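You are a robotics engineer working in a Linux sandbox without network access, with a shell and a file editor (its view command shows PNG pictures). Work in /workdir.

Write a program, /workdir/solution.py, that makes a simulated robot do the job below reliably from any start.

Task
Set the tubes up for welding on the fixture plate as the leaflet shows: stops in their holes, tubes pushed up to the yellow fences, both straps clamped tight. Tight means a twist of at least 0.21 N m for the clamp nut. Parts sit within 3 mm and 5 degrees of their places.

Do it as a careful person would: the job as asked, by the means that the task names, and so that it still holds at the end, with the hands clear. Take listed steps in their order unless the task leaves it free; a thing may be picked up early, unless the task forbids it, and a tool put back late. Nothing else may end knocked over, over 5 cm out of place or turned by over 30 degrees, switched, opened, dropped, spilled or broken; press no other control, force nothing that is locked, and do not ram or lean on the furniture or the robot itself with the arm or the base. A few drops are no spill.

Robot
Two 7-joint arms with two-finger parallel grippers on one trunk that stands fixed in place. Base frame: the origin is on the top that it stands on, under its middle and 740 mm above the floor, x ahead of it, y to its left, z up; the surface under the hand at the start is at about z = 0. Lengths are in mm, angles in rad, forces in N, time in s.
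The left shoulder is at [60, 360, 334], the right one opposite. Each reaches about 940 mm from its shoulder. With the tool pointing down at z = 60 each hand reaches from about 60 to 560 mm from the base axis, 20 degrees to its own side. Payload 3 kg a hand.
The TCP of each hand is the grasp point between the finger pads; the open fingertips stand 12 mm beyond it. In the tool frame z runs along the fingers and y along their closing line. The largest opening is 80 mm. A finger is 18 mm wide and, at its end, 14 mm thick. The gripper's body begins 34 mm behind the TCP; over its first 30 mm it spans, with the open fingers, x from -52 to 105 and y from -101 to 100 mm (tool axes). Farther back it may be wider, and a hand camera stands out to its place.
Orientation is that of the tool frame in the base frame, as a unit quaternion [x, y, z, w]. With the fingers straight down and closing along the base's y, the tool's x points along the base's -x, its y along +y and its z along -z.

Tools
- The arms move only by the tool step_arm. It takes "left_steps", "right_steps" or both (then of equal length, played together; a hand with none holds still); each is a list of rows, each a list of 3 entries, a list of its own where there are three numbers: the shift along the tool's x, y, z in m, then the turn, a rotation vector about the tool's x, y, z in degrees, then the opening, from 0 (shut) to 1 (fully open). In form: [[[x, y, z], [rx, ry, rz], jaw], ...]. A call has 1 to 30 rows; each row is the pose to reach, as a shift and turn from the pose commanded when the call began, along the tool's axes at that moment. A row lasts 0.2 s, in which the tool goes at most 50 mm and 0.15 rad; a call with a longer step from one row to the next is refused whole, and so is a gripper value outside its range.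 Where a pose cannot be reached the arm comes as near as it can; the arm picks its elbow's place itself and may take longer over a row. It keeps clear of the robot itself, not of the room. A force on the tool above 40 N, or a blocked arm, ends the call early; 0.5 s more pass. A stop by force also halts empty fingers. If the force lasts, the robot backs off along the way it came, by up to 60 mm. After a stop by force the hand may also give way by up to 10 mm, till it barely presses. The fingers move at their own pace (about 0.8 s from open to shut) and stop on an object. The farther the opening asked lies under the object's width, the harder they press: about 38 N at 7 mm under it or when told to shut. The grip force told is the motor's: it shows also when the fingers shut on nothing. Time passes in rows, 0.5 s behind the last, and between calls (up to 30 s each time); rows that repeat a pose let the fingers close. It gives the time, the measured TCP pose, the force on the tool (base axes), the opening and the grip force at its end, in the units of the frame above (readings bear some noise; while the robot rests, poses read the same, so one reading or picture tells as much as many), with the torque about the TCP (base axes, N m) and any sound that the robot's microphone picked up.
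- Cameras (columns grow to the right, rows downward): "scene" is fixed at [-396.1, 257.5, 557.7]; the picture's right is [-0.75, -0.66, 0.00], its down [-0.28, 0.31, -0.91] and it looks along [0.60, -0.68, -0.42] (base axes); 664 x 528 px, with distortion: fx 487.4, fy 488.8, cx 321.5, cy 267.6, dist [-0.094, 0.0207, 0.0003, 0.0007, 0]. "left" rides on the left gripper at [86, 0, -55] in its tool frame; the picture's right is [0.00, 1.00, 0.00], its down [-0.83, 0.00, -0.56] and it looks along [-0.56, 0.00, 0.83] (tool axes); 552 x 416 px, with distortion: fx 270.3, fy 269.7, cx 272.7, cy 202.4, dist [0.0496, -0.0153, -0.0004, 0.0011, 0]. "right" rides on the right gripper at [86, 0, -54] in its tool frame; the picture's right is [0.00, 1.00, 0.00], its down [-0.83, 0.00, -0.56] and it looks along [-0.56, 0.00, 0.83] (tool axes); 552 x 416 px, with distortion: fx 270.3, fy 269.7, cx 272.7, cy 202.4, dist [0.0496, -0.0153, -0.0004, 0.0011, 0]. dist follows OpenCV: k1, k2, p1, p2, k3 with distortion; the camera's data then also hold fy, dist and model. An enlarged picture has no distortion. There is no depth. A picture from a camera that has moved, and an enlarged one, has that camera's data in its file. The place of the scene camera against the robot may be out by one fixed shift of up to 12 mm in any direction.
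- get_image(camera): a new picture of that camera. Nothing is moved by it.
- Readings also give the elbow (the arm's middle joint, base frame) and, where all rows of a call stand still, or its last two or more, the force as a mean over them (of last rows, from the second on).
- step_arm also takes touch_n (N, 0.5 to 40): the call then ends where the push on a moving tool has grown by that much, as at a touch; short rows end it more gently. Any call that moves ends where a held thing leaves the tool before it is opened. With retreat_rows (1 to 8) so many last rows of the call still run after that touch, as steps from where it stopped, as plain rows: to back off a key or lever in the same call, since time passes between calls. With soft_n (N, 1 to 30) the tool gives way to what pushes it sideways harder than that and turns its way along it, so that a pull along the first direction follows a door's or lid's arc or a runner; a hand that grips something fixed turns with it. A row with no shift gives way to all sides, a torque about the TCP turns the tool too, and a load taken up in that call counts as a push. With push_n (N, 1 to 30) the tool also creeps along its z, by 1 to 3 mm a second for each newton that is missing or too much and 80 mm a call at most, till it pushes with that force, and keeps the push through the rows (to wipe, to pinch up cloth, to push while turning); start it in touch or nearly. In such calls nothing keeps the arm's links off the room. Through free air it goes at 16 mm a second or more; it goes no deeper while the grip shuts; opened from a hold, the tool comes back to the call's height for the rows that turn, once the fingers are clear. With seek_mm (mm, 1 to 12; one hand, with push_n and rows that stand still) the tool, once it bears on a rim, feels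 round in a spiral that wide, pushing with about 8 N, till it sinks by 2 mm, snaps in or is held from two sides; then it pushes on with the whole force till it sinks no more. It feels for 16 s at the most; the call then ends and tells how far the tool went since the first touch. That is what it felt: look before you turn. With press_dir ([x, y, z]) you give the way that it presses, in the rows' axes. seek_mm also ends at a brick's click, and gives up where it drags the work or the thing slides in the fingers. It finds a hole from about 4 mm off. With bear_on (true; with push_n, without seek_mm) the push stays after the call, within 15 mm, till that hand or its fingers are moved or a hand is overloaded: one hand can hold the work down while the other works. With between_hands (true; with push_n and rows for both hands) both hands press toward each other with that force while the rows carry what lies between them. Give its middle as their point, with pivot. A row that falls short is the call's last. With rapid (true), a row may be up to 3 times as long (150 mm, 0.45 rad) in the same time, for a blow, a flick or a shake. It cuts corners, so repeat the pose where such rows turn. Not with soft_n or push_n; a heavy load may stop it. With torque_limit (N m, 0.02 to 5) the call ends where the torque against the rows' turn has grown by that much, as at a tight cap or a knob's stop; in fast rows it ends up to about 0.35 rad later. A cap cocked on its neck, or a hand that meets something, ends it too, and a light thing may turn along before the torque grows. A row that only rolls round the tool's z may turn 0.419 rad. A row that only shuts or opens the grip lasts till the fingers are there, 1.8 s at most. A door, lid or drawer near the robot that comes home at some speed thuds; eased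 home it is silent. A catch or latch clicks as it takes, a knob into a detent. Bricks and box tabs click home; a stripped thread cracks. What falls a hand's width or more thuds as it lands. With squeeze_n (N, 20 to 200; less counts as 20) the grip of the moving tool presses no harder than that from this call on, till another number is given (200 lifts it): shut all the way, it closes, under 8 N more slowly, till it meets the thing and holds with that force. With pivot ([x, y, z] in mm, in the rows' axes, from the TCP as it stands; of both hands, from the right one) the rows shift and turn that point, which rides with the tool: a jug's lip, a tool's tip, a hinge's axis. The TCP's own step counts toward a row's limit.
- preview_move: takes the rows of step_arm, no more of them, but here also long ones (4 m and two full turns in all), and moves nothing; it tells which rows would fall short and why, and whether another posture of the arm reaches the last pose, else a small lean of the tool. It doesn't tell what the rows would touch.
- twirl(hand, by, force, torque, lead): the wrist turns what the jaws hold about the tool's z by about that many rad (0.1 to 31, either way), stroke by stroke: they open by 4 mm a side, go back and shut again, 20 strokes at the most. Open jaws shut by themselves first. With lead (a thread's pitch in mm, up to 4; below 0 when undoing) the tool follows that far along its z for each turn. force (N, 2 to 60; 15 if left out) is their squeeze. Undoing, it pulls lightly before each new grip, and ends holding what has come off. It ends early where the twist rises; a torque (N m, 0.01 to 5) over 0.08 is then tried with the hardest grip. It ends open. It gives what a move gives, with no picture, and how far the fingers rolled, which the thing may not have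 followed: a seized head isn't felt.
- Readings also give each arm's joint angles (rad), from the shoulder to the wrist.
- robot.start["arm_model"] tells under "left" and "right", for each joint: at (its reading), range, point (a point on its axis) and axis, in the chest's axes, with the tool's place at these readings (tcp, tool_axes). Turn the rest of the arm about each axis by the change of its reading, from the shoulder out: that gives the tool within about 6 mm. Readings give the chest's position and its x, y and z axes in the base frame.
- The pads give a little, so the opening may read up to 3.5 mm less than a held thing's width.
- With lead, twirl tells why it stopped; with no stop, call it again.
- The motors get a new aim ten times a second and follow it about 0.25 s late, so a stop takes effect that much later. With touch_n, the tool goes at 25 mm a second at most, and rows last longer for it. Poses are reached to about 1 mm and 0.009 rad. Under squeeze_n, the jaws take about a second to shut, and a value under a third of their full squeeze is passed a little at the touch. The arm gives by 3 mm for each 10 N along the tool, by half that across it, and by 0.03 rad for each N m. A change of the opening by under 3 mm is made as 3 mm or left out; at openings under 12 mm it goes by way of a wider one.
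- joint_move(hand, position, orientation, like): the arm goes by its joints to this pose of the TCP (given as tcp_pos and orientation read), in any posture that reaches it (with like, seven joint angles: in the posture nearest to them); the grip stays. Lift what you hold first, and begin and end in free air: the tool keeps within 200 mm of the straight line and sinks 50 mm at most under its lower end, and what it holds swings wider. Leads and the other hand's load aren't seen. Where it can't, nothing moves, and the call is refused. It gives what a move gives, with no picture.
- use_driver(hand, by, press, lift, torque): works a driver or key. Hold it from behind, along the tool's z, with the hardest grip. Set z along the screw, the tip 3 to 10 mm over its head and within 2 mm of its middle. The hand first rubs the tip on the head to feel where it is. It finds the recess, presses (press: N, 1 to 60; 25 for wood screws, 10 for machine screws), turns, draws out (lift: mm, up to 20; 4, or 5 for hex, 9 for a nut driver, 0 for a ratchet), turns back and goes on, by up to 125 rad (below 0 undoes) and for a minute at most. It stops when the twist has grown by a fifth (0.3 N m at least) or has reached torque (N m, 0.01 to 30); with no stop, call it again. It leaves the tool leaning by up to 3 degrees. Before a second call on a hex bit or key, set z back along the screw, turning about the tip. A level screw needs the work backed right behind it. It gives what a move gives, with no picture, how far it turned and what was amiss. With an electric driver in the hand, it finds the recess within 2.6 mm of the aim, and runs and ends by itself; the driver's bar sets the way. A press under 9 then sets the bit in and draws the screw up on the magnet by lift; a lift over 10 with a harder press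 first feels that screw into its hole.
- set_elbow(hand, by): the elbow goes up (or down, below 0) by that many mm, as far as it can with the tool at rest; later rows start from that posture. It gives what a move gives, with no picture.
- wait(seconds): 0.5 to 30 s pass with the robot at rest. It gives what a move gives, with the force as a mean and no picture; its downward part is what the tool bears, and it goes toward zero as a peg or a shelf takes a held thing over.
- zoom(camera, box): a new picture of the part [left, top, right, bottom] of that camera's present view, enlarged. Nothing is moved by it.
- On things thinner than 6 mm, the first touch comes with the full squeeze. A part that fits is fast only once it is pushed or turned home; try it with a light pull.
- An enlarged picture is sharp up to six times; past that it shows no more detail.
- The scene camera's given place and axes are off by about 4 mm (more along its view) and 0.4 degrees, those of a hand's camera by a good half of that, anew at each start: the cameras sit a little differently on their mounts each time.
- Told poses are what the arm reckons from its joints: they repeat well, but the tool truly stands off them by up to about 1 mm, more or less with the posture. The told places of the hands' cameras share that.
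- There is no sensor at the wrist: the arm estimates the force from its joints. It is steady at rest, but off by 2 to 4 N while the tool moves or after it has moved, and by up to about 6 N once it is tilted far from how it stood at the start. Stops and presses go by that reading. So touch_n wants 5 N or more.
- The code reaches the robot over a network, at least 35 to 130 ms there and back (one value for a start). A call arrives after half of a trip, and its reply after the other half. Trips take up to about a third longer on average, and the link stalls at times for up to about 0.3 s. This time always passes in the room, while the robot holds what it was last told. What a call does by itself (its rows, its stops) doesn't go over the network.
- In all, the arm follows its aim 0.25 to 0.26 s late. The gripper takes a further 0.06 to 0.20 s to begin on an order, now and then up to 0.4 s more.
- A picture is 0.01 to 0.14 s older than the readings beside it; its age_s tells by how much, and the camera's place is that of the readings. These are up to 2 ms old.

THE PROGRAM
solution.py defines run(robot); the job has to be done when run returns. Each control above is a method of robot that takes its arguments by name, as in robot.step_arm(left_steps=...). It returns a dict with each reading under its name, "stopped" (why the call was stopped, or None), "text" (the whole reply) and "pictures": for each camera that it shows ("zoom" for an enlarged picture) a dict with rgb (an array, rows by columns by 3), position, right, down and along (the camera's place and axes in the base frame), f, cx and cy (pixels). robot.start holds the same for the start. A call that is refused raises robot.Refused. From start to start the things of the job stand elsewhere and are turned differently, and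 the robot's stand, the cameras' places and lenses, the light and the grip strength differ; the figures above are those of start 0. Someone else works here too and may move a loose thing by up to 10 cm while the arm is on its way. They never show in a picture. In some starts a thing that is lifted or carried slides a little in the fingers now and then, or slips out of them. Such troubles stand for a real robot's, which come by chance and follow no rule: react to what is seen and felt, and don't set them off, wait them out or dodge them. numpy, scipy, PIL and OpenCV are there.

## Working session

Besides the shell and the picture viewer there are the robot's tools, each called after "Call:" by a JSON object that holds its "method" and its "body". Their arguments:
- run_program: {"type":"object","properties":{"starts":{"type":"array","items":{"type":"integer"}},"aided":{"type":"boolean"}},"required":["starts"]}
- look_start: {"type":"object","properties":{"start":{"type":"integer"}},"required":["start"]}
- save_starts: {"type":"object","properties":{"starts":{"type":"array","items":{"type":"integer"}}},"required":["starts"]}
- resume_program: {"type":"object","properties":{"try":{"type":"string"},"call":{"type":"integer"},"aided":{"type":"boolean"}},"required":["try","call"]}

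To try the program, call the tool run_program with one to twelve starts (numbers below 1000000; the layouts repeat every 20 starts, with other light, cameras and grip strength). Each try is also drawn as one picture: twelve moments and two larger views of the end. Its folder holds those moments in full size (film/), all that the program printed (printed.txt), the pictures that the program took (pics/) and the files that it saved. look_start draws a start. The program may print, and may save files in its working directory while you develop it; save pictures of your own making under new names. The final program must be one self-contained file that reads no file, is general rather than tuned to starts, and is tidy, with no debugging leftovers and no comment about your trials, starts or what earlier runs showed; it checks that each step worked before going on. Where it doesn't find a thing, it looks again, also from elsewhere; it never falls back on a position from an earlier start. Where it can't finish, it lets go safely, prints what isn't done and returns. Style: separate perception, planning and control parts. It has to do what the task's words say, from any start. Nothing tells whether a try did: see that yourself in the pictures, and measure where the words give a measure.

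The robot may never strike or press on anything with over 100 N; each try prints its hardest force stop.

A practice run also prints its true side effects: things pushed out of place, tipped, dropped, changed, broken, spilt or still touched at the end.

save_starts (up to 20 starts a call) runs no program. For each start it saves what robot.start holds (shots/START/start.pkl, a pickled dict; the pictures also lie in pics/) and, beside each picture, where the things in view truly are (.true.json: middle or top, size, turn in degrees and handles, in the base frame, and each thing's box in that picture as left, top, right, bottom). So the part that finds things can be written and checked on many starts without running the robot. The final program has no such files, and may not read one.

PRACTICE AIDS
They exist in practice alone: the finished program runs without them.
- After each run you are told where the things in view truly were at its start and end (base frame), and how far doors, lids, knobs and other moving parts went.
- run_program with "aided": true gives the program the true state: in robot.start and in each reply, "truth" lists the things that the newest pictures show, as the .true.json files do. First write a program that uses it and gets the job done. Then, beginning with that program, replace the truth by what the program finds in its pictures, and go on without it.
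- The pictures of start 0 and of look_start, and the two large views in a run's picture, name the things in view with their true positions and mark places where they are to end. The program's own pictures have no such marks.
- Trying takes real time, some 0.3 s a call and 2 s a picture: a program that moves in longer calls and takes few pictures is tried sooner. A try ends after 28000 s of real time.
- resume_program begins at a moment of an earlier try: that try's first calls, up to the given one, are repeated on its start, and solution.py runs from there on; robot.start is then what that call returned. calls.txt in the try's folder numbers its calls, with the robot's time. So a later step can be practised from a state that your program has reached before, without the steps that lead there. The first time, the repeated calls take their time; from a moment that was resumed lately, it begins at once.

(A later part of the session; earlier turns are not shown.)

```bash
cd /workdir && cat src/35_survey.py
```

```text
# ======================================================================================
# Perception: the plate, the bench and the parts on it
# ======================================================================================

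HOLE_RADIUS = 8.0
BLOCK_HOLES = np.array([(x, y, 0.0) for x in (-25, 25) for y in (-50, 0, 50)])
CELL = 2.0
MAP_X, MAP_Y = np.arange(-100, 900, CELL), np.arange(-1200, 400, CELL)
TALLEST = 280.0          # that a thing on the bench is taken to be
WORK_WIDTH = 500.0       # of the job's share of the bench, left of the plate
WALL_GAP = 4.0           # behind the bench's edge
REAR = -220.0            # the room behind this x is not looked at, and not entered
ON_A_LEVEL = (20, 20, 1e-3, 1e-4, 1e-4, 0.3)
COCKED_STOP = Pose((6, 0, 5.5), rot_y(0.36))     # stuck half way out of its hole


def dark_spots(view):
    """Where the picture has holes, at the level of the plate."""
    grey = view.rgb.mean(2)
    dark = (grey < 0.6 * cv2.medianBlur(grey.astype(np.uint8), 31)) & (view.open > 0)
    _, _, stats, centres = cv2.connectedComponentsWithStats(dark.astype(np.uint8))
    places = on_level(view.camera, view.rays(centres), PLATE_HEIGHT)
    width, height, area = (stats[:, 2:] * view.pixel_size(places)[:, None] ** np.array([1, 1, 2])).T
    return places[(area > 80) & (area < 480) & (np.maximum(width, height) < 30)]


def match_holes(spots, pattern, least):
    """The pose at which most holes of a pattern lie on spots, or None."""
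    best, most = None, least - 1
    apart = np.linalg.norm(spots[:, None] - spots[None], axis=-1)
    for i, j in zip(*np.nonzero(np.abs(apart - HOLE_PITCH) < 4)):
        turn = rot_z(np.arctan2(*(spots[j] - spots[i])[1::-1]))
        turned = pattern @ turn.T
        holes = spots[i] - turned[:, None] + turned[None]
        gaps = np.linalg.norm(holes[:, :, None] - spots, axis=-1)
        counts = (gaps.min(2) < 8).sum(1)
        if counts.max() > most:
            most, gaps = counts.max(), gaps[counts.argmax()]
            near = gaps.min(1) < 8
            best = rigid_fit(pattern[near], spots[gaps.argmin(1)[near]])
    return best


def rigid_fit(model, measured):
    """The level pose that brings model points closest to measured ones."""
    a, b = model - model.mean(0), measured - measured.mean(0)
    turn = rot_z(np.arctan2(np.cross(a, b)[:, 2].sum(), (a * b)[:, :2].sum()))
    return Pose(measured.mean(0) - turn @ model.mean(0), turn)


def find_plate(views):
    for view in views:
        plate = match_holes(dark_spots(view), HOLES, 19)
        if plate is not None:
            return plate
    return None


def find_block(views, plate):
    for view in views:
        spots = dark_spots(view)
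        middle = match_holes(spots[fixture_solids(plate)[0].distance(spots) > 15], BLOCK_HOLES, 6)
        if middle is not None:
            return block_solid(Pose(middle.p * (1, 1, 0), middle.R))
    return None


def measure_holes(view, plate, solids, reach, least=22):
    """The holes that show at least so many of 24 points of their rim.

    Returns their places on the plate and in the room.
    """
    known, measured = [], []
    for hole in HOLES:
        frame = plate @ Pose(hole)
        visible = view.sees(frame(circle(24) * (HOLE_RADIUS + 2) + UP), solids)
        if visible.sum() < least:
            continue
        for search in (reach, reach / 2, 1.0):
            edges = bore_edges(frame, view.eye, HOLE_RADIUS, 24)
            gaps, found = find_edges(view, edges, None, search)
            found &= visible
            rows = np.c_[edges.across[:, :2], (edges.across * unit(edges.points - frame.p)).sum(1)]
            answer = np.linalg.lstsq(rows[found], gaps[found], rcond=None)[0]
            frame = frame.shifted((*answer[:2], 0))
        scatter = (rows @ answer - gaps)[found] / view.pixel_size(frame.p)
        if found.sum() >= least and abs(answer[2]) < 1.0 and scatter.std() < 0.45:
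            known.append(hole)
            measured.append(frame.p)
    return np.reshape(known, (-1, 3)), np.reshape(measured, (-1, 3))


def calibrate(views, plate):
    """Fits the calibration and the plate's pose to the holes seen from several sides."""
    spread = np.repeat([2.5, 0.005, 0.002, 50, 0.3, 0.1], [3, 3, 7, 2, 1, 1])

    def unpacked(x):
        mount, offsets, shift, turn = np.split(x * spread, [6, 13, 16])
        return Calibration(mount, offsets), plate.shifted(shift) @ Pose(R=rot_z(turn[0]))

    def errors(x):
        calibration, placed = unpacked(x)
        out = [x]
        for view, known, rays in sights:
            gaps = on_level(calibration.camera(view), rays, placed.p[2]) - placed(known)
            gaps = gaps[:, :2] / (0.15 + view.eye[2] / 1500)
            out += [3 * gaps.mean(0), (gaps - gaps.mean(0)).ravel()]
        return np.concatenate(out)

    placed = plate
    for reach in (5.0, 5.0, 3.0):
        sights = []
        for view in views:
            known, measured = measure_holes(view, placed, fixture_solids(placed), reach)
            if len(known) >= 4:
                sights.append((view, known, view.rays(view.project(measured))))
        if len(sights) < 3:
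            raise Trouble("the plate's holes are not seen clearly")
        calibration, placed = unpacked(least_squares(errors, np.zeros(len(spread))).x)
        for view in views:
            view.camera = calibration.camera(view)
    return calibration, placed


def map_points(z):
    return np.stack(np.broadcast_arrays(MAP_X[:, None], MAP_Y[None], float(z)), -1)


def disc(diameter):
    return cv2.getStructuringElement(cv2.MORPH_ELLIPSE, (int(diameter) | 1,) * 2)


def bare_wood(view):
    """Where the picture shows wood, without the specks that the leaflet's prints give."""
    return cv2.morphologyEx(view.colours["wood"], cv2.MORPH_OPEN, disc(7)) * view.open


def wood_map(views):
    """Where any view shows the bench top, and where any view reaches."""
    points = map_points(0)
    return np.max([view.sample(points, bare_wood(view), view.open) for view in views], 0) > 0.5


def off_the_plate(view, plate):
    """Where the picture has steel that is brighter than the plate."""
    grey = view.rgb.mean(2)
    level, free = view.sample(plate(HOLES + (0, 25, 0))[None], grey, view.open)
    level = np.percentile(level[free > 0.99], 40) if (free > 0.99).any() else 255.0
    return view.colours["steel"] * ramp(grey / (level + 1), 1.2, 1.5)


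def colour_map(views, masks, layers, z):
    """How far the views agree that the level z has a colour; one half where none tells."""
    points, total, weight = map_points(z), 0.5e-4, 1e-4
    for view, mask, layer in zip(views, masks, layers):
        value, free = view.sample(points, layer, mask)
        share = free * (0.1 + unit(view.eye - points)[..., 2] ** 4)
        total, weight = total + share * value, weight + share
    return (total / weight).astype(np.float32)


def footprint(solids, z, margin):
    """The map of where the solids come within the margin at the level z."""
    points, covered = map_points(z), np.zeros((len(MAP_X), len(MAP_Y)), bool)
    for solid in solids:
        low, high = solid.bounds()
        near = np.ix_((MAP_X > low[0] - margin) & (MAP_X < high[0] + margin),
                      (MAP_Y > low[1] - margin) & (MAP_Y < high[1] + margin))
        covered[near] |= solid.distance(points[near]) < margin
    return covered


def blobs(mask, thinnest):
    """The patches of a map that are at least that thick, each as its points."""
    count, labels = cv2.connectedComponents(
        cv2.morphologyEx(mask.astype(np.uint8), cv2.MORPH_OPEN, disc(thinnest / CELL)))
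    points = map_points(0)
    return [points[labels == k] for k in range(1, count)]


def find_bench(views):
    """The limits in x and y of the bench top that has been seen."""
    top = np.vstack([b for b in blobs(wood_map(views)[0], 14) if len(b) > 2500])
    limits = np.array([np.sort(top[:, k])[[60, -60]] for k in (0, 1)])
    for axis, side, outward in ((0, 1, 1), (1, 0, -1)):
        line = np.zeros((200, 3))
        line[:, axis], line[:, 1 - axis] = limits[axis, side], np.linspace(*limits[1 - axis], 200)
        limits[axis, side] += outward * wood_edge(views, line, outward * np.eye(3)[axis])
    return limits


def wood_edge(views, line, outward):
    """How far outward of a line the wood ends; nothing where no view shows its end."""
    steps, ends = np.arange(-12, 12, 0.5) + 0.25, []
    for view in views:
        wood, free = view.sample(line[:, None] + steps[:, None] * outward,
                                 view.colours["wood"], view.open)
        clean = (free.min(1) > 0.99) & (wood[:, :8].min(1) > 0.9) & (wood[:, -8:].max(1) < 0.1)
        clean &= unit(view.eye - line)[:, 2] > 0.8
        ends += list(wood[clean].sum(1) / 2 - 12)
    return np.median(ends) if len(ends) > 10 else -WALL_GAP


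def wall_solids(bench):
    back, right = bench[0][1] + WALL_GAP, bench[1][0] - WALL_GAP
    return [block((-2000, 2000), (right - 500, right), (0, 2000)),
            block((back, back + 500), (-2000, 2000), (0, 2000)),
            block((REAR - 500, REAR), (-2000, 2000), (0, 2000))]


def on_bench(bench, margin):
    (near, back), (right, left) = bench
    return np.outer((MAP_X > near + margin) & (MAP_X < back - margin),
                    (MAP_Y > right + margin) & (MAP_Y < left - margin))


def find_leaflets(views, bench, known):
    """Leaflets hide wide patches of the bench, with a straight front edge of bright paper."""
    wood, reached = wood_map(views)
    hidden = reached & ~wood & on_bench(bench, 6) & ~footprint(known, 5, 8)
    solids = []
    for patch in blobs(hidden, 70):
        ys = np.unique(patch[:, 1])
        front = np.array([patch[patch[:, 1] == y, 0].min() for y in ys]) - CELL / 2
        straight = np.abs(front - np.median(front)) < 25
        for tolerance in (8, 3, 3):
            if straight.sum() >= 25:
                line = np.polyfit(ys[straight], front[straight], 1)
                straight = np.abs(np.polyval(line, ys) - front) < tolerance
        if straight.sum() >= 25:
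            foot = Pose((line[1], 0, 0), rot_z(-np.arctan(line[0])))
            local = foot.inverse()(patch)
            across = local[local[:, 0] < 50, 1]
            foot, width = foot @ Pose((0, (across.min() + across.max()) / 2, 0)), np.ptp(across) + 4
            if looks_like_paper(views, foot, width):
                solids += leaflet_solids(foot, width)
    return solids


def looks_like_paper(views, foot, width):
    sheet = foot @ Pose(R=rot_y(LEAFLET_LEAN))
    points = sheet(box_surface((0, 0), (-width / 2, width / 2), (5, 100), 8))[None]
    bright = []
    for view in views:
        rgb, neutral, free = view.sample(points, view.rgb, view.colours["steel"], view.open)
        level = np.median(view.rgb[view.colours["wood"] > 0.9])
        bright += list(((rgb.mean(-1) > level) & (neutral > 0.5))[free > 0.99])
    return len(bright) > 0 and np.mean(bright) > 0.3


def find_clutter(views, bench, known):
    """Boxes round whatever else stands on the bench, as high as its outlines allow."""
    solids, woods = [], [bare_wood(view) for view in views]

    def filled(points):
        strange, wood = np.moveaxis([view.sample(points, layer, wood) for view, layer, wood
                                     in zip(views, unexplained, woods)], 1, 0) > 0.5
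        return (strange.sum(0) >= 2) & ~wood.any(0)

    for z in (10, 40, 115):
        unexplained = [(1 - v.colours["wood"]) * v.clear_of(known + solids) for v in views]
        free = on_bench(bench, 6) & ~footprint(known, 3, 10)
        for patch in blobs(filled(map_points(z)) & free, 16):
            centre, size, degrees = cv2.minAreaRect(patch[:, :2].astype(np.float32))
            top = z + 4
            while top < TALLEST and filled(patch[None, ::3][:, :30000] + top * UP).mean() > 0.8:
                top += 4
            solids.append(Solid(Pose((*centre, top / 2), rot_z(np.radians(degrees))),
                                (size[0] / 2 + 5, size[1] / 2 + 5, top / 2)))
    return solids


def rounded(values, radius):
    kernel = disc(2 * radius / CELL).astype(np.float32)
    return cv2.filter2D(values, -1, kernel / kernel.sum())


def likeness(values, kind):
    """For each cell, how well a part of the kind would explain the map there, and its yaw."""
    length, width = kind.size[:2]
    if kind.is_round:
        inside, around = rounded(values, width / 2 - 2), rounded(values, width / 2 + 10)
        return 1.2 * inside - 0.5 * around, np.zeros(values.shape)
    best, yaws = np.zeros(values.shape, np.float32), np.zeros(values.shape)
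    reach = int(length / 2 + 16) // int(CELL)
    grid = CELL * np.stack(np.mgrid[-reach:reach + 1, -reach:reach + 1], -1)
    for yaw in np.arange(0, np.pi, 12 / length):
        along, across = np.moveaxis(np.abs(grid @ rot_z(yaw)[:2, :2]) - kind.half[:2], -1, 0)
        zones = [(along < -2) & (across < -2), (along < 0) & (abs(across - 6) < 3),
                 (across < -2) & (abs(along - 7) < 4)]
        kernel = sum(weight * zone / zone.sum() for weight, zone in zip((1, -0.5, -0.5), zones))
        score = cv2.filter2D(values, -1, kernel.astype(np.float32))
        yaws[score > best], best = yaw, np.maximum(score, best)
    return best, yaws


def guesses(values, kind, floor, least):
    """Poses at which the map suggests a part, the likeliest first."""
    score, yaws = likeness(values, kind)
    peaks = np.argwhere((score > least) & (score >= cv2.dilate(score, disc(9))))
    return [Pose((MAP_X[i], MAP_Y[j], floor + resting_height(kind)), rot_z(yaws[i, j]))
            for i, j in sorted(peaks, key=lambda cell: -score[tuple(cell)])[:40]]


def overlap(a, b):
    """Whether two parts would take up the same room."""
    def reaches_into(part, other):
        length, width, _ = half = part.kind.half
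        core = part.pose(np.outer(np.linspace(-1, 1, 25), (length - width, 0, 0)))
        return any(solid.distance(core).min() < 0.5 * half.min() for solid in other.solids)
    return reaches_into(a, b) or reaches_into(b, a)


def best_views(part, views, solids):
    """The three views that show most of a part, from as high above as may be."""
    points = part.balls[::7, :3] + (part.kind.half[2] + 15) * UP
    return sorted(views, key=lambda view: -unit(view.eye - part.pose.p)[2]
                  - 2 * view.sees(points, solids).mean())[:3]


def fit_aslant(part, views, solids, rises):
    """Fits a part that may sit higher than it should, with one end raised by each of the rises."""
    kind = part.kind
    freedom = (20, 20, 4, 1e-4, 1e-4 if kind.is_round else 0.08, 0.3)
    poses = [part.pose @ Pose((0, 0, abs(rise) / 2), rot_y(np.arcsin(rise / kind.size[0])))
             for rise in rises]
    return [fit_best(Part(kind, pose, part.seat), views, solids, freedom, 6.0, part.pose.R)
            for pose in poses]


def is_propped(part, solids):
    """Whether the higher half of a part rests on one of the solids."""
    higher = unit(part.pose.R[:, 0] * part.pose.R[2, 0] + 1e-9)
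    points = part.balls[(part.balls[:, :3] - part.pose.p) @ higher > -5, :3]
    return abs(min(solid.distance(points).min() for solid in solids)) < 6


def other_rests(part):
    """The ways in which a part may lie on a level after it has been dropped."""
    if part.kind is STOP:
        axes = [np.eye(3), rot_y(np.pi)] + [lying_axes(k * np.pi / 4) for k in range(8)]
    else:
        rolls = (0, np.pi / 2) if part.kind is STRAP else ()
        axes = [rot_z(part.pose.yaw) @ turn_about(0, roll) for roll in rolls]
    return map(part.turned, axes)


def strayed(bar):
    """Where a long tube on the plate or a strap on its stud may have got to, the nearest first."""
    shifts, swings = (([0], range(-135, 135, 9)) if bar.kind is STRAP
                      else ((0, 9, -9, 18, -18, 28, -28), (0, 11, -11, 22, -22)))
    ways = sorted(itertools.product(shifts, swings), key=lambda way: np.abs(way).sum())
    return [replace(bar, pose=bar.pose @ Pose((0, across, 0), rot_z(swing / bar.kind.half[0])))
            for across, swing in ways[1:]]


def settle(part, views, solids, reach=6.0):
    """Fits a part as it is taken to lie; one that fits poorly is tried in other ways."""
    near = best_views(part, views, solids)
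    fits = [fit_best(part, near, solids, ON_A_LEVEL, reach)]
    for other in strayed(part) if part.seat and part.kind in (LONG_TUBE, STRAP) else ():
        if fits[-1].match > 0.78:
            break
        fit = fit_best(other, near, solids, ON_A_LEVEL, reach)
        fits += [fit] if fit.seen > 0.4 else []
    if part.seat is None and fits[0].match < 0.85:
        fits += [fit_part(other, near, solids, ON_A_LEVEL, 8.0)
                 for other in other_rests(fits[0].part)]
        if len(near) > 1 and not part.kind.is_round and part.is_upright:
            level = part.turned(rot_z(part.pose.yaw))
            fits += [replace(fit, match=fit.match - 0.1)
                     for fit in fit_aslant(level, near, solids, (12, -12, 25, -25, 45, -45))
                     if is_propped(fit.part, solids)]
    return max(fits, key=lambda fit: fit.match + 0.08 * fit.part.pose.R[2, 2])


def unseated(part, views, scene):
    """The fit of a part that close views show to be raised out of its seat, or None."""
    solids = scene.solids(part)
    level, = fit_aslant(part, views, solids, [0])
    if part.kind is STOP:
        lead, raised = 0.22, [fit_part(replace(part, pose=part.pose @ turn @ COCKED_STOP), views,
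                                       solids, (5, 5, 4, 0.1, 0.1, 1e-4), 6.0)
                              for turn in STOP.turns[::4]]
    else:
        lead, raised = 0.1, fit_aslant(part, views, solids, (12, -12, 25, -25))
    fit = max([level] + raised, key=lambda fit: fit.match + lead * (fit is level))
    rise = (scene.plate @ part.seat).inverse()(fit.part.ends)[:, 2].max()
    aside = np.hypot(*scene.off_seat(fit.part, part.seat)[:2])
    is_out = rise > 7 or (part.kind is STOP and max(rise, aside) > 2.5)
    return fit if is_out and fit.match > 0.65 and fit.seen > 0.5 else None


def suggested_parts(views, scene, fixed, found, kinds, heights, least):
    """Parts that the colours suggest at some heights, where something would bear them."""
    beside_plate = ~footprint(fixture_solids(scene.plate)[:1], 10, 0.1)
    for height in heights:
        floor = scene.floor + height
        masks = [view.clear_of(fixed, floor) for view in views]
        for kind in kinds:
            layers = [off_the_plate(view, scene.plate) if height and kind.colour == "steel"
                      else view.colours[kind.colour] for view in views]
            solids = fixed + [solid for part in found for solid in part.solids]
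            top = floor + (20 if kind is STOP else kind.size[2] - 1)
            values = colour_map(views, masks, layers, top) * (height > 0 or beside_plate)
            values *= on_bench(scene.bench, -2) & (MAP_Y < scene.plate.p[1] + WORK_WIDTH)
            values *= ~footprint(solids, floor + 8, 1)
            for pose in guesses(values, kind, floor, least):
                if not height or clearance(Part(kind, pose).balls[None], solids)[0] < 4:
                    yield Part(kind, pose)


def find_parts(views, scene):
    """The loose parts that the views show, at their last known places or elsewhere.

    Where some are missing, fainter hints are followed too, also on top of the set-up.
    """
    found, matches, seated = [], [], [part for part in scene.parts if part.seat is not None]
    fixed = scene.furniture + ROBOT_BASES + [s for part in seated for s in part.solids]

    def missing():
        return [kind for kind in KINDS if sum(p.kind is kind for p in found + seated) < kind.count]

    def consider(part):
        is_known = part in scene.parts
        if not any(overlap(part, other) for other in found + seated if other.kind is part.kind):
            fit = settle(part, views, fixed + [s for other in found for s in other.solids])
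            if (fit.match > (0.45 if is_known and part.kind.is_round else 0.65)
                    and fit.seen > (0.15 if is_known else 0.4)
                    and not (part.kind is STOP and scene.is_sunk(fit.part))
                    and not any(overlap(fit.part, other) for other in found + seated)):
                found.append(fit.part)
                matches.append(fit.match)

    levels = (0, PLATE_HEIGHT, PLATE_HEIGHT + LONG_TUBE.size[2])
    plain = suggested_parts(views, scene, fixed, found, KINDS, levels[:2], 0.6)
    for part in itertools.chain(scene.loose(), plain):
        consider(part)
    for kind in missing():
        for part in suggested_parts(views, scene, fixed, found, [kind], levels, 0.38):
            if kind in missing():
                consider(part)
    ranked = seated + [found[k] for k in np.argsort(matches)[::-1]]
    return [part for kind in KINDS for part in [p for p in ranked if p.kind is kind][:kind.count]
            if part.seat is None]


def plate_shift(view, scene):
    """By how much the plate's holes lie off their known places, as this posture has it."""
    known, measured = measure_holes(view, scene.plate, scene.solids(), 2.5, 15)
    return np.median(measured - scene.plate(known), 0) if len(known) else np.zeros(3)


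def fit_held(part, views):
    """Fits a part between the jaws, where it may have sunk, and a bar may have sagged.

    One picture tells its distance poorly, so unless it has clearly slid, the part is taken
    to sit as it was gripped.
    """
    closing = views[0].tool.R[:, 1]
    across = unit(np.cross(closing, UP))
    axes = np.c_[across, closing, np.cross(across, closing)]
    firm = fit_best(part, views, [], (0.6, 0.5, 1.2, 0.008, 0.01, 0.008), 6.0, axes)
    freedom = (0.6, 0.5, 4, 0.008, 0.01 if part.kind.is_round else 0.1, 0.008)
    sunk = [Part(part.kind, part.pose.shifted(-drop * UP)) for drop in (0, 8)]
    slid = max((fit_part(other, views, [], freedom, 6.0, axes) for other in sunk),
               key=lambda fit: fit.match)
    return slid if slid.match > firm.match + 0.3 else firm


def find_bare_bench(views, scene):
    """Points on a grid round which the bench top, or a loose part that lay on it, was seen."""
    lain_on = footprint([s for part in scene.loose() for s in part.solids], 8, 10)
    top = (wood_map(views)[0] | lain_on) & (MAP_Y < scene.plate.p[1] + WORK_WIDTH - 150)
    top = cv2.erode(top.astype(np.uint8), disc(60 / CELL)) > 0
    return map_points(0)[::12, ::12][top[::12, ::12]]
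```

```bash
cd /workdir && cat src/50_handling.py
```

```text
# ======================================================================================
# Planning: grips, and the hand's ways to them
# ======================================================================================

PAD_MIDDLE = 3.0         # beyond the TCP
LEAST_ROOM = 1.2
EASY_ROOM = 6.0
CRAMPED = 5.0            # the cost from which a stroke is likely to knock something
DRAG_OPENING = 40.0
DRAG_LENGTHS = (15, 25, 37, 50, 65, 80, 100, 120, 150)
DRAG_PITCHES = (0, 15, -15, -22, 30, -30, -38, 42)
BENCH_FRICTION = 0.7     # at the most
LAG = 5.0                # by which a dragged or swept part may stay behind
STRAP_LEVER = 62.0       # from its stud to where a strap is pushed round
STEEPEST = np.cos(np.radians(67))
RIGHTING = ((-36, -5), (-33, -7), (-40, -5), (56, 5), (53, 7), (61, 5))      # slant, offset
PLAYS = (16.0, 10.0, 6.0)                        # by which the jaws may be wider than a part
EXITS = ((55, 0), (32, 30), (40, 0), (9, 48))    # first up, then back along the fingers
TUCK = ((-3.4, 19.5, 4), (0.5, 19.5, 4), (0.7, 19, 0), (0, 17, 0))      # along, height, slant


@dataclass
class Grip:
    tool: Pose               # in the part's frame
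    cost: float


@dataclass
class Station:
    """A working pose of the tool, and the straight way to it from a hovering pose."""
    way: list
    opening: float
    postures: np.ndarray     # at the hovering pose
    costs: np.ndarray        # of each posture
    label: object = None

    @property
    def cost(self):
        return self.costs.min()

    @property
    def tool(self):
        return self.way[-1]

    def moved(self, motion):
        return [motion @ pose for pose in self.way]


@dataclass
class Transfer:
    part: Part
    grip: Grip
    pick: Station
    place: Station

    @property
    def cost(self):
        return self.grip.cost + self.pick.cost + self.place.cost


@dataclass
class Stroke:
    """A part is pushed or dragged; the way is hover, start, end and the way back up."""
    part: Part
    station: Station
    target: Pose
    is_drag: bool = False

    @property
    def cost(self):
        return self.station.cost


@dataclass
class Raking:
    """A round part is swept out with the end of a tube, which is picked up for that."""
    rake: Transfer
    stroke: Stroke

    @property
    def part(self):
        return self.stroke.part


def cheapest(plans):
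    return min(filter(None, plans), key=lambda plan: plan.cost, default=None)


def pad_pose(point, yaw, pitch):
    """The tool pose that has the middle of the pads at the point."""
    return Pose(point, tool_axes(yaw, pitch)) @ Pose((0, 0, -PAD_MIDDLE))


def lowest_tip(pitch):
    """How far the fingertips reach below the middle of the pads."""
    return 9 * (np.cos(pitch) + abs(np.sin(pitch)))


def tip_pose(point, yaw, pitch):
    """The tool pose that has the lower edge of the fingertips, or their flat end, at the point."""
    return Pose(point, tool_axes(yaw, pitch)) @ Pose((9 * np.sign(pitch), 0, -FINGER_REACH))


NUT_GRIP = Pose((0, 0, 11.5), tool_axes(0))      # so high that the fingertips clear the strap
RAKE_SLANT = np.radians(30)
RAKE_GRIP = Grip(pad_pose((18, 0, lowest_tip(RAKE_SLANT) - 4.5), 0, RAKE_SLANT), 0.0)
RAKE_TIP = LONG_TUBE.half * (-1, 0, -1)


def stop_grips(roughly):
    """From above, at a slant that stands a lying stop up, from the side, and end on."""
    for degrees, (rise, cost) in itertools.product((0, 15, -15, 28, -25, -32, 40, 48),
                                                   ((3, 0), (7, 0.8), (10, 2))):
        yield Grip(pad_pose((0, 0, rise), 0, np.radians(degrees)), cost + abs(degrees) / 25)
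    for (degrees, aside), rise in itertools.product(RIGHTING, (7, 10)):
        yield Grip(pad_pose((aside, 0, rise), 0, np.radians(degrees)), rise / 3)
    spots = ((3, 0), (3, -4), (7, 0)) if roughly else [(3, 0)]
    for degrees, (rise, along) in itertools.product((90, -90, 70, -70, 110, -110, 135), spots):
        yield Grip(pad_pose((np.sign(degrees) * rise, 0, along), 0, np.radians(degrees)),
                   1 + abs(abs(degrees) - 90) / 25 + (rise - along) / 3)
    if roughly:
        end_on = Pose((0, 0, -PIN_LENGTH / 2), turn_about(0, np.pi / 2))
        for yaw, aside, degrees in itertools.product((0, np.pi), (0, 4, -4), (0, 30)):
            yield Grip(end_on @ pad_pose((aside, 0, 3), yaw, np.radians(degrees)),
                       4 + abs(aside) / 4 + degrees / 25)


def nut_grips(roughly):
    pitches = np.radians((0, 18, -18, 35, 50) if roughly else [0])
    for gap, pitch in itertools.product((2, 4), pitches):
        yield Grip(pad_pose((0, 0, lowest_tip(pitch) + gap - NUT.half[2]), 0, pitch),
                   gap / 2 - 1 + 3 * abs(pitch))


def bar_grips(kind):
    depths = ((10, 0),) if kind is STRAP else ((17, 0), (12, 0.8), (8, 2))
    farthest = 40 if kind is LONG_TUBE else 36
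    for (depth, cost), offset, degrees in itertools.product(
            depths, (-farthest, -24, -12, 0, 12, 24, farthest), (0, 15, -15, 30)):
        pitch = np.radians(degrees)
        end_unseen = kind is SHORT_TUBE and offset + kind.half[0] > CAMERA_PLACE[0] - 6
        yield Grip(pad_pose((offset, 0, kind.half[2] - depth + lowest_tip(pitch)), 0, pitch),
                   cost + (offset / 20) ** 2 + abs(degrees) / 12 + end_unseen)


@lru_cache(None)
def grips_of(kind, roughly=False):
    """The ways to hold a part, the best first; more will do if it is only to be set aside."""
    grips = (stop_grips(roughly) if kind is STOP else nut_grips(roughly) if kind is NUT
             else bar_grips(kind))
    palm, solids = as_balls(PALM_POINTS), Part(kind, Pose()).solids
    return sorted((grip for grip in grips if load_clearance([grip.tool], palm, solids)[0] > 5),
                  key=lambda grip: grip.cost)


def is_steep(tool):
    return -tool.R[2, 2] > STEEPEST and abs(tool.R[2, 1]) < 0.2


def between(poses, spacing):
    """Poses along the straight lines through the given ones."""
    out = [poses[0]]
    for a, b in zip(poses, poses[1:]):
        twist = a.twist_to(b)
        count = int(np.linalg.norm(twist[:3]) / spacing) + 1
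        out += [a.nudged(twist * (k + 1) / count) for k in range(count)]
    return out


def load_clearance(tools, load, solids):
    return clearance(carried(load, np.array([t.p for t in tools]),
                             np.array([t.R for t in tools])), solids)


def ways_to(tool, opening, solids, load, rise=0.0):
    """Free ways from a hovering pose to the tool pose; what is held comes down the last bit."""
    for up, back in EXITS:
        above = tool.shifted(max(up, rise) * UP)
        way = [above @ Pose((0, 0, -back)), above, tool] if back else [above, tool]
        path = between(way, 7)
        room = hand_clearance(path, opening, solids)
        if room[0] < 10 or room.min() < LEAST_ROOM:
            continue
        if hand_clearance(path, opening, ROBOT_SOLIDS).min() < 0:
            continue
        if len(load):
            room = load_clearance(between(way[:-1], 7), load, solids + ROBOT_SOLIDS[1:])
            if room[0] < 4 or room.min() < 2:
                continue
        yield way


def pushed(bar, line, spot):
    """Where a bar ends that is pushed up to a line, squarely or at one spot near an end."""
    near, far = sorted(line.inverse()(bar.ends), key=lambda end: abs(end[0] - (spot or 0)))
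    along = (near[0] + far[0]) / 2
    pivot = far + 0.2 * (near - far)
    slope = 0.0 if spot is None else pivot[1] / (pivot[0] - spot)
    return line @ Pose((along, slope * (along - (spot or 0)), 0), rot_z(slope))


def tipping(bar, spot, way):
    """By how much a spot on a bar's top is too far ahead to draw it that way without a roll."""
    across, (_, width, height) = bar.pose.R[:, 1], bar.kind.size
    lead = np.sign(way @ across) * (spot - bar.pose.p) @ across
    return max(lead + BENCH_FRICTION * height * abs(way @ across) - width / 2, 0)


def tucking(tool, held, plate):
    """Tool poses on the way down to the given one, with a short tube in the fingers.

    Its far end goes in first and is put against the far tube; then the near end follows.
    """
    edge = Pose(tool(held.pose.p), plate.R) @ Pose(SHORT_TUBE.half * (1, 0, -1))
    on_plate = edge.shifted((plate.p[2] - edge.p[2]) * UP)
    return [on_plate @ Pose((along, 0, height), rot_y(np.radians(degrees))) @ edge.inverse() @ tool
            for along, height, degrees in TUCK]


def posture_costs(joints, room):
    return 0.6 * awkwardness(joints) + 2.0 * (1 - np.minimum(room, 30) / 30) ** 2


class Planner:
    """Finds grips and ways for the jobs of the hand among the things of a scene."""

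    def __init__(self, scene, failed=()):
        self.scene = scene
        self.failed = list(failed)   # tool poses that did not work out

    def doubt(self, tool):
        return sum(4.0 for other in self.failed if np.linalg.norm(other.p - tool.p) < 12
                   and np.trace(other.R.T @ tool.R) > 2.9)

    def station(self, options, width, solids, load=NO_LOAD, rise=0.0, worst=np.inf):
        """The best of the options (tool pose, cost, label) for jaws round a part that wide."""
        options = [o for o in options if is_steep(o[0])]
        if options:
            outside = hand_clearance([o[0] for o in options], width + PLAYS[-1], ROBOT_SOLIDS)
            options = [o for o, room in zip(options, outside) if room >= 0]
        ranked = []
        for narrowness, play in enumerate(PLAYS):
            if not options:
                break
            tools = [o[0] for o in options]
            room = hand_clearance(tools, width + play, solids)
            beside = hand_clearance([t.shifted(4.5 * UP) for t in tools], width + play, solids)
            for (tool, cost, label), a, b in zip(options, room, beside):
                if a >= LEAST_ROOM:
                    cost += 0.4 * narrowness + 0.6 * max(EASY_ROOM - b, 0) + self.doubt(tool)
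                    ranked.append((cost, tool, width + play, label))
            options = [o for o, b in zip(options, beside) if b < EASY_ROOM]
        best, tried = None, set()
        for cost, tool, opening, label in sorted(ranked, key=lambda r: r[0]):
            if cost >= (min(best.cost - 0.3, worst) if best else worst):
                break
            if id(tool) in tried or not len(postures_along([tool], solids)[0]):
                tried.add(id(tool))
                continue
            for detour, way in enumerate(ways_to(tool, opening, solids, load, rise)):
                tried.add(id(tool))
                joints, room = postures_along(between(way, 30), solids + ROBOT_SOLIDS)
                if len(joints):
                    costs = cost + 0.2 * detour + posture_costs(joints, room)
                    if best is None or costs.min() < best.cost:
                        best = Station(way, opening, joints, costs, label)
                    break
        return best if best and best.cost < worst else None

    def picking(self, part, grip, worst=np.inf, askew=False):
        """Jaws that come askew to a lying stop turn it as they shut."""
        load = Part(part.kind, grip.inverse()).balls
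        poses = [(Pose(part.pose.p, rot_z(angle) @ part.pose.R), 5 * abs(angle))
                 for angle in ((0.2, -0.2, 0.4, -0.4) if askew else [0])]
        options = [(pose @ turn @ grip, cost, None)
                   for pose, cost in poses for turn in part.kind.turns]
        return self.station(options, span(part.kind, grip) + 8 * askew, self.scene.solids(part),
                            load, 0.0, worst)

    def placing(self, part, grip, targets, worst=np.inf):
        """Targets are pairs of a pose for the part and its cost; the label is the pose taken."""
        load = Part(part.kind, grip.inverse()).balls
        options = [(target @ turn @ grip, cost, target @ turn)
                   for target, cost in targets for turn in part.kind.turns]
        return self.station(options, span(part.kind, grip), self.scene.solids(part),
                            load, 30.0, worst)

    def transfer(self, parts, targets, roughly=False, askew=False):
        """The best way to bring one of the parts to one of the targets in a single grip."""
        best = None
        for grip in grips_of(parts[0].kind, roughly):
            worst = best.cost - 0.3 - grip.cost if best else np.inf
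            if worst <= 0:
                break
            picks = [(part, self.picking(part, grip.tool, worst, askew)) for part in parts]
            picks = [(part, pick) for part, pick in picks if pick]
            if picks:
                part, pick = min(picks, key=lambda pair: pair[1].cost)
                place = self.placing(part, grip.tool, targets, worst - pick.cost)
                if place:
                    best = Transfer(part, grip, pick, place)
        return best

    def turning(self, nut):
        """The station at a nut's seat from which the hand can roll the farthest."""
        solids, found = self.scene.solids(nut), []
        for turn in NUT.turns[::2]:
            tool = self.scene.plate @ nut.seat @ turn @ NUT_GRIP
            station = self.station([(tool, 0.0, None)], NUT.width, solids, rise=30)
            if station:
                few, way = np.argsort(station.costs)[:4], between(station.way, 30)
                joints = station.postures[few]
                for last, tool in zip(way, way[1:]):
                    joints = follow(joints, last, tool)
                spans = [np.ptp(roll_range(q, station.opening, self.scene.furniture))
                         for q in joints]
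                found.append(replace(station, postures=station.postures[few],
                                     costs=station.costs[few] + 6 / np.clip(spans, 0.1, 3.3)))
        return min(found, key=lambda station: station.cost, default=None)

    def viewing(self, point, distance, yaws, pitches, solids):
        """The best station from which the camera looks at a point; early options are preferred."""
        best = None
        for (i, yaw), (j, pitch) in itertools.product(enumerate(yaws), enumerate(pitches)):
            cost = 0.7 * i + 0.5 * j
            if best and cost >= best.cost:
                continue
            axes = tool_axes(np.radians(yaw), np.radians(pitch))
            look = axes @ CAMERA_ALONG
            tool = Pose(point - distance * look - axes @ CAMERA_PLACE, axes)
            if hand_clearance([tool], FULL_OPENING, solids + ROBOT_SOLIDS)[0] < 25:
                continue
            joints, room = postures_along([tool], solids + ROBOT_SOLIDS)
            costs = cost + posture_costs(joints, room)
            if len(joints) and (best is None or costs.min() < best.cost):
                best = Station([tool], FULL_OPENING, joints, costs)
        return best

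    def stroking(self, part, target, options, opening, load=NO_LOAD):
        """The best of the options (tool pose at the start, cost) to move a part in a line."""
        motion = target.p - part.pose.p
        others = self.scene.solids(part)
< truncated lines 345-361 >
...m, load_clearance(path, load, others + ROBOT_BASES).min(),
                               load_clearance(path, load, parts).min() - EASY_ROOM)
                if room < 2 or hand_clearance(path, opening, ROBOT_SOLIDS).min() < 0:
                    continue
                joints, free = postures_along(between(way, 30), others + ROBOT_SOLIDS)
                costs = (cost + 0.6 * max(EASY_ROOM - room, 0) + self.doubt(start)
                         + posture_costs(joints, free))
                if len(joints) and (best is None or costs.min() < best.cost):
                    best = Station(way, opening, joints, costs)
                break
        return best and Stroke(part, best, target)

    def shoving(self, part, axis, travel, spots=None, opening=0.0):
        """The fingers push a bar along its axis 0 or 1; early spots on its face are preferred."""
        half, sign = part.kind.half, np.sign(travel)
        if spots is None:
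            spots = half[0] * np.array([0, .18, -.18, .36, -.36, .55, -.55]) if axis else (0, 3, -3)
        way, across = sign * part.pose.R[:, axis], part.pose.R[:, 1 - axis]
        heading, options = np.arctan2(way[1], way[0]), []
        tips = finger_points(opening)
        for quarter, degrees, height in itertools.product(
                range(0, 4, 2 if opening else 1), (0, 15, -15, 30, -30, 45, 55),
                range(7, part.kind.size[2] - 4, 7)):
            axes = tool_axes(heading + quarter * np.pi / 2, np.radians(degrees))
            points = tips @ axes.T
            lowest = points[:, 2].min()
            front = (points[points[:, 2] < lowest + 2 * half[2] - height] @ way).max()
            for (rank, spot), gap in itertools.product(enumerate(spots), (9, 4)):
                p = (part.pose.p + spot * across - (half[axis] + front + gap) * way
                     + (height - half[2] - lowest) * UP)
                cost = 0.3 * rank + abs(degrees) / 20 + (height > 7) * 0.4 + (gap < 9) * 1.0
                options.append((Pose(p, axes), cost, gap))
        best = cheapest(self.stroking(part, part.pose.shifted((abs(travel) + gap) * way),
                                      [o[:2] for o in options if o[2] == gap], opening)
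                        for gap in (9, 4))
        return best and replace(best, target=part.pose.shifted(abs(travel) * way))

    def backing(self, tube):
        """A push that brings the near tube toward its stops, but not against either of them.

        Spread fingers push in its middle; where one end is well ahead, shut ones push the other.
        """
        gaps, plate = self.scene.gaps_at_stops(tube), self.scene.plate
        slope = (gaps[0] - gaps[1]) / (STOP_SEATS[0].p[1] - STOP_SEATS[1].p[1])
        is_even = gaps.min() > 0.2 * np.ptp(gaps) + 0.2
        pushes = [(0, 66), (20, 66), (-20, 66), (0, 36)] if is_even else []
        pushes += [(np.copysign(spot, slope), 0) for spot in (118, 125)]
        planner = Planner(self.scene.without([tube]), self.failed)
        for spot, opening in pushes:
            gap = gaps.mean() + slope * spot + abs(slope) * (opening / 2 + FINGER_THICKNESS)
            travel = gap - (0.0 if opening else 0.1 * max(gaps.min(), 0))
            square = Part(LONG_TUBE, plate @ BACKED_UP.shifted((gap, 0, 0)))
            stroke = travel > 0.2 and planner.shoving(square, 1, travel, [spot], opening)
            if stroke:
                target = pushed(tube, stroke.target, None if opening else spot)
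                return Stroke(tube, stroke.station, target)
        return None

    def squaring(self, strap):
        """A push near an end that turns a strap about its stud, toward its place."""
        turn = np.clip(wrap(self.scene.plate.yaw - strap.pose.yaw, np.pi), -0.35, 0.35)
        target = Pose(strap.pose.p, rot_z(strap.pose.yaw + turn))
        planner, strokes = Planner(self.scene.without([strap]), self.failed), []
        for side in (1, -1):
            travel = side * (STRAP_LEVER + FINGER_THICKNESS) * np.tan(turn)
            square = Part(STRAP, target @ Pose((0, -travel, 0)))
            strokes.append(planner.shoving(square, 1, travel, [side * STRAP_LEVER]))
        stroke = cheapest(strokes)
        return stroke and Stroke(strap, stroke.station, target)

    def can_pick(self, part, easily=True):
        """Whether one of the best grips fits with room to spare, or else any grip at all."""
        kind, solids = part.kind, self.scene.solids(part)
        play, room, worst, few = (PLAYS[1], EASY_ROOM, 4, 8) if easily else (PLAYS[2], 2.5, 9, None)
        grips = [(grip.tool, [t for t in (part.pose @ turn @ grip.tool for turn in kind.turns)
                              if is_steep(t) and t.R[2, 2] < -0.8])
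                 for grip in grips_of(kind, not easily)]
        for grip, tools in [pair for pair in grips if pair[1]][:few]:
            raised = [tool.shifted(4.5 * UP) for tool in tools]
            if (hand_clearance(raised, span(kind, grip) + play, solids).max() >= room
                    and self.picking(part, grip, worst)):
                return True
        return False

    def can_seat(self, kind, seat):
        return any(self.placing(Part(kind, seat), grip.tool, [(self.scene.plate @ seat, 0.0)])
                   for grip in grips_of(kind))

    def escapes(self, part, lengths, ways, easily=True):
        """Straight, free moves that end where the part can be picked, as ways and lengths."""
        others = self.scene.solids(part)[1:] + ROBOT_BASES
        least = np.minimum(clearances(part.balls[None], others)[0] - 0.5, 8.0 if easily else 3.0)
        planner = Planner(self.scene.without([part]))
        for length, way in itertools.product(lengths, ways):
            swept = part.balls + np.linspace(0, length, 8)[1:, None, None] * np.r_[way, 0]
            ends = [Part(part.kind, part.pose.shifted(way * far)) for far in (length - LAG, length)]
            if ((clearances(swept, others) >= least).all() and ends[1].pose.p[0] > 30
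                    and self.scene.is_on_plate(part) == self.scene.is_on_plate(ends[1])
                    and all(planner.can_pick(end, easily) for end in ends)):
                yield way, length

    def drawing(self, part, shift):
        """The fingertips press on a part's top and draw it along; on a bar they are spread."""
        is_round, middle = part.kind.is_round, part.pose.p
        top = Pose((*middle[:2], part.top), rot_z(part.heading))
        if is_round:
            spots = [(0, 0), (4, 0), (-4, 0), (0, 4), (0, -4)]
        else:
            alongs = (0, 60, -60, 85, -85) if part.seat is NEAR_TUBE_SEAT else (0, 15)
            spots = itertools.product(alongs, range(-6, 7, 2))
        options = []
        for turn, (x, y), pitch in itertools.product(part.kind.turns[::1 + is_round], spots,
                                                     np.radians(DRAG_PITCHES)):
            tool = top @ turn @ tip_pose((x, y, 0), np.pi / 2, pitch)
            spot = top(turn((x, y, 0)))
            risk = 0.0 if is_round or not pitch else tipping(part, spot, unit(shift))
            options.append((tool, 3 * abs(pitch) + abs(x) / 30 + abs(y) / 6 + risk / 2))
        stroke = self.stroking(part, part.pose.shifted(shift), options,
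                               0.0 if is_round else DRAG_OPENING)
        return stroke and replace(stroke, is_drag=True)

    def closing_up(self, bar, travel):
        """Moves a bar sideways up to something firm; by its top if it is cramped behind it."""
        stroke = self.shoving(bar, 1, travel)
        if stroke and stroke.cost < CRAMPED:
            return stroke
        return self.drawing(bar, (travel + np.copysign(LAG, travel)) * bar.pose.R[:, 1])

    def dragging(self, part):
        """Draws a part to where it can be gripped; a stop only on its side, and lengthwise."""
        degrees = (90, -90, 60, -60, 120, -120, 30, -30, 150, -150, 0, 180)
        if part.kind is STOP:
            degrees = (0, 180, 20, -20, 160, -160) if part.is_lying else ()
        ways = rot_z(part.heading + np.radians(degrees))[..., 0]
        return first(self.drawing(part, way * length)
                     for easily in ((True, False) if part.kind.is_round else [True])
                     for way, length in self.escapes(part, DRAG_LENGTHS, ways, easily))

    def sweeping(self, part):
        """A stroke with the low end of a held tube, for a round part out of the hand's reach."""
        grip = RAKE_GRIP.tool
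        load, tip = Part(LONG_TUBE, grip.inverse()).balls, grip.inverse()(RAKE_TIP)
        ways = [way for way in circle(24) if way[0] > -0.1 or part.pose.p[0] > 300]
        for way, length in self.escapes(part, (45, 70, 95, 120, 150), ways):
            options = []
            for side, overlap, skew, degrees, gap in itertools.product(
                    (1, -1), range(-8, 21, 4), (0, 12, -12), (0, 5, -5, -10), (8, 4)):
                face = rot_z(np.radians(skew)) @ way
                yaw = np.arctan2(face[1], face[0]) - side * np.pi / 2
                axes = tool_axes(yaw, np.radians(degrees))
                behind = ((part.pose.p - part.balls[:, :3]) @ face).max() + part.kind.half[0]
                point = (part.pose.p - (behind + gap + LONG_TUBE.half[1]) * face
                         + overlap * side * np.cross(UP, face))
                tool = Pose((*point[:2], part.bottom + 4) - axes @ tip, axes)
                if load_clearance([tool], load, self.scene.solids() + ROBOT_BASES)[0] > 2:
                    cost = abs(overlap - 8) / 3 + abs(skew) / 12 + abs(degrees) / 10 + (gap < 8)
                    options.append((tool, cost))
            target = part.pose.shifted(way * (length + 8))
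            stroke = self.stroking(part, target, options, LONG_TUBE.width, load)
            if stroke:
                return stroke
        return None

    def raking(self, part):
        """The sweep with a long tube, which is then put back where it lay."""
        for tube in self.scene.loose(LONG_TUBE):
            pick = self.picking(tube, RAKE_GRIP.tool)
            if pick:
                put_back = replace(pick, label=pick.tool @ RAKE_GRIP.tool.inverse())
                stroke = self.sweeping(part)
                return stroke and Raking(Transfer(tube, RAKE_GRIP, pick, put_back), stroke)
        return None

    def toppling(self, strap):
        """A slowly rising push at the top of a strap that stands on its edge, to lay it flat."""
        (length, _, thickness), axes = STRAP.size, rot_z(strap.pose.yaw)
        top = Part(replace(STRAP, size=(length, thickness, 15)),
                   Pose(strap.pose.p + 3.5 * UP, axes))
        planner, options = Planner(self.scene.without([strap]), self.failed), []
        for side in (1, -1):
            fallen = strap.turned(axes).pose.shifted(side * 22 * axes[:, 1])
            balls = Part(STRAP, fallen.shifted(10 * UP)).balls
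            room = clearance(balls[None], planner.scene.solids())[0]
            stroke = planner.shoving(top, 1, side * 36)
            if stroke:
                stroke.station.way[3] = stroke.station.way[3].shifted(11 * UP)
                options.append((stroke.cost - room / 3, Stroke(strap, stroke.station, fallen)))
        return min(options, key=lambda option: option[0])[1] if options else None

    def free_places(self, part, count=6):
        """Poses on the bare bench at which a part can be set down, with their costs."""
        kind, solids = part.kind, self.scene.solids(part)[1:] + ROBOT_SOLIDS
        turns = [rot_z(0), ACROSS] if not kind.is_round else [np.eye(3)]
        lift = (self.scene.floor + resting_height(kind)) * UP
        poses = [Pose(p + lift, turn) for p in self.scene.bare for turn in turns]
        balls = np.array([Part(kind, pose).balls for pose in poses])
        room = np.minimum(clearance(balls, solids), balls[..., 0].min(1))
        headroom = clearance(np.array([[(*pose.p[:2], 160, 90)] for pose in poses]), solids)
        middle = self.scene.plate((-50, -110, 0))
        costs = (np.array([np.linalg.norm(pose.p - middle) for pose in poses]) / 200
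                 + (FAR - room) / 15 + (FAR - headroom) / 40)
        chosen = []
        for k in np.argsort(costs):
            if len(chosen) < count and room[k] > 25 and headroom[k] > 20 and all(
                    np.linalg.norm(poses[k].p - poses[j].p) > 45 for j in chosen):
                chosen.append(k)
        return [(poses[k], costs[k] - costs[chosen[0]]) for k in chosen]

    def lying_places(self, part):
        """Free places for a stop on its side, turned so that it can be stood up from there."""
        planner = Planner(self.scene.without([part]))
        lowered = (STOP.half[0] - resting_height(STOP)) * UP
        grips = [pad_pose((aside, 0, 7), 0, np.radians(degrees))
                 for degrees, aside in RIGHTING[::3]]
        places = [(Pose(pose.p + lowered, lying_axes(heading)), cost)
                  for pose, cost in self.free_places(part, 4)
                  for heading in np.arange(8) * np.pi / 4]
        return [(pose, cost) for pose, cost in places
                if any(planner.picking(Part(STOP, pose), grip, 5.0) for grip in grips)]

    def resting_places(self, part):
        """Lists of free places for a part; a stop is rather stood up than laid down."""
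        yield self.free_places(part)
        if part.kind is STOP:
            yield self.lying_places(part)

    def freeing(self, part, depth=2):
        """The next errand that helps a part out into the open."""
        if part.kind is STRAP and not part.is_upright:
            return self.toppling(part)
        transfer = first(self.transfer([part], places, True, askew)
                         for askew in sorted({False, part.is_lying})
                         for places in self.resting_places(part))
        if transfer or not depth:
            return transfer
        near = sorted((other for other in self.scene.movable() if other is not part),
                      key=lambda other: other.solids[0].distance(part.balls[:, :3]).min()
                      + 20 * (other.seat is not None))
        removals = [few for count in range(4) for few in itertools.combinations(near[:3], count)]
        removals.append(near[:5])
        for last_resort, removed in itertools.product(range(1 + part.kind.is_round), removals):
            trial = Planner(self.scene.without(removed), self.failed)
            if last_resort:
                errand = (not self.scene.is_on_plate(part) and trial.raking(part)
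                          or removed and trial.can_pick(part, easily=False) or trial.dragging(part))
            else:
                errand = (removed and trial.can_pick(part)
                          or not part.kind.is_round and trial.dragging(part))
            if errand and removed:
                errand = first(self.freeing(other, depth - 1) for other in removed)
            if errand:
                return errand
        return None
```

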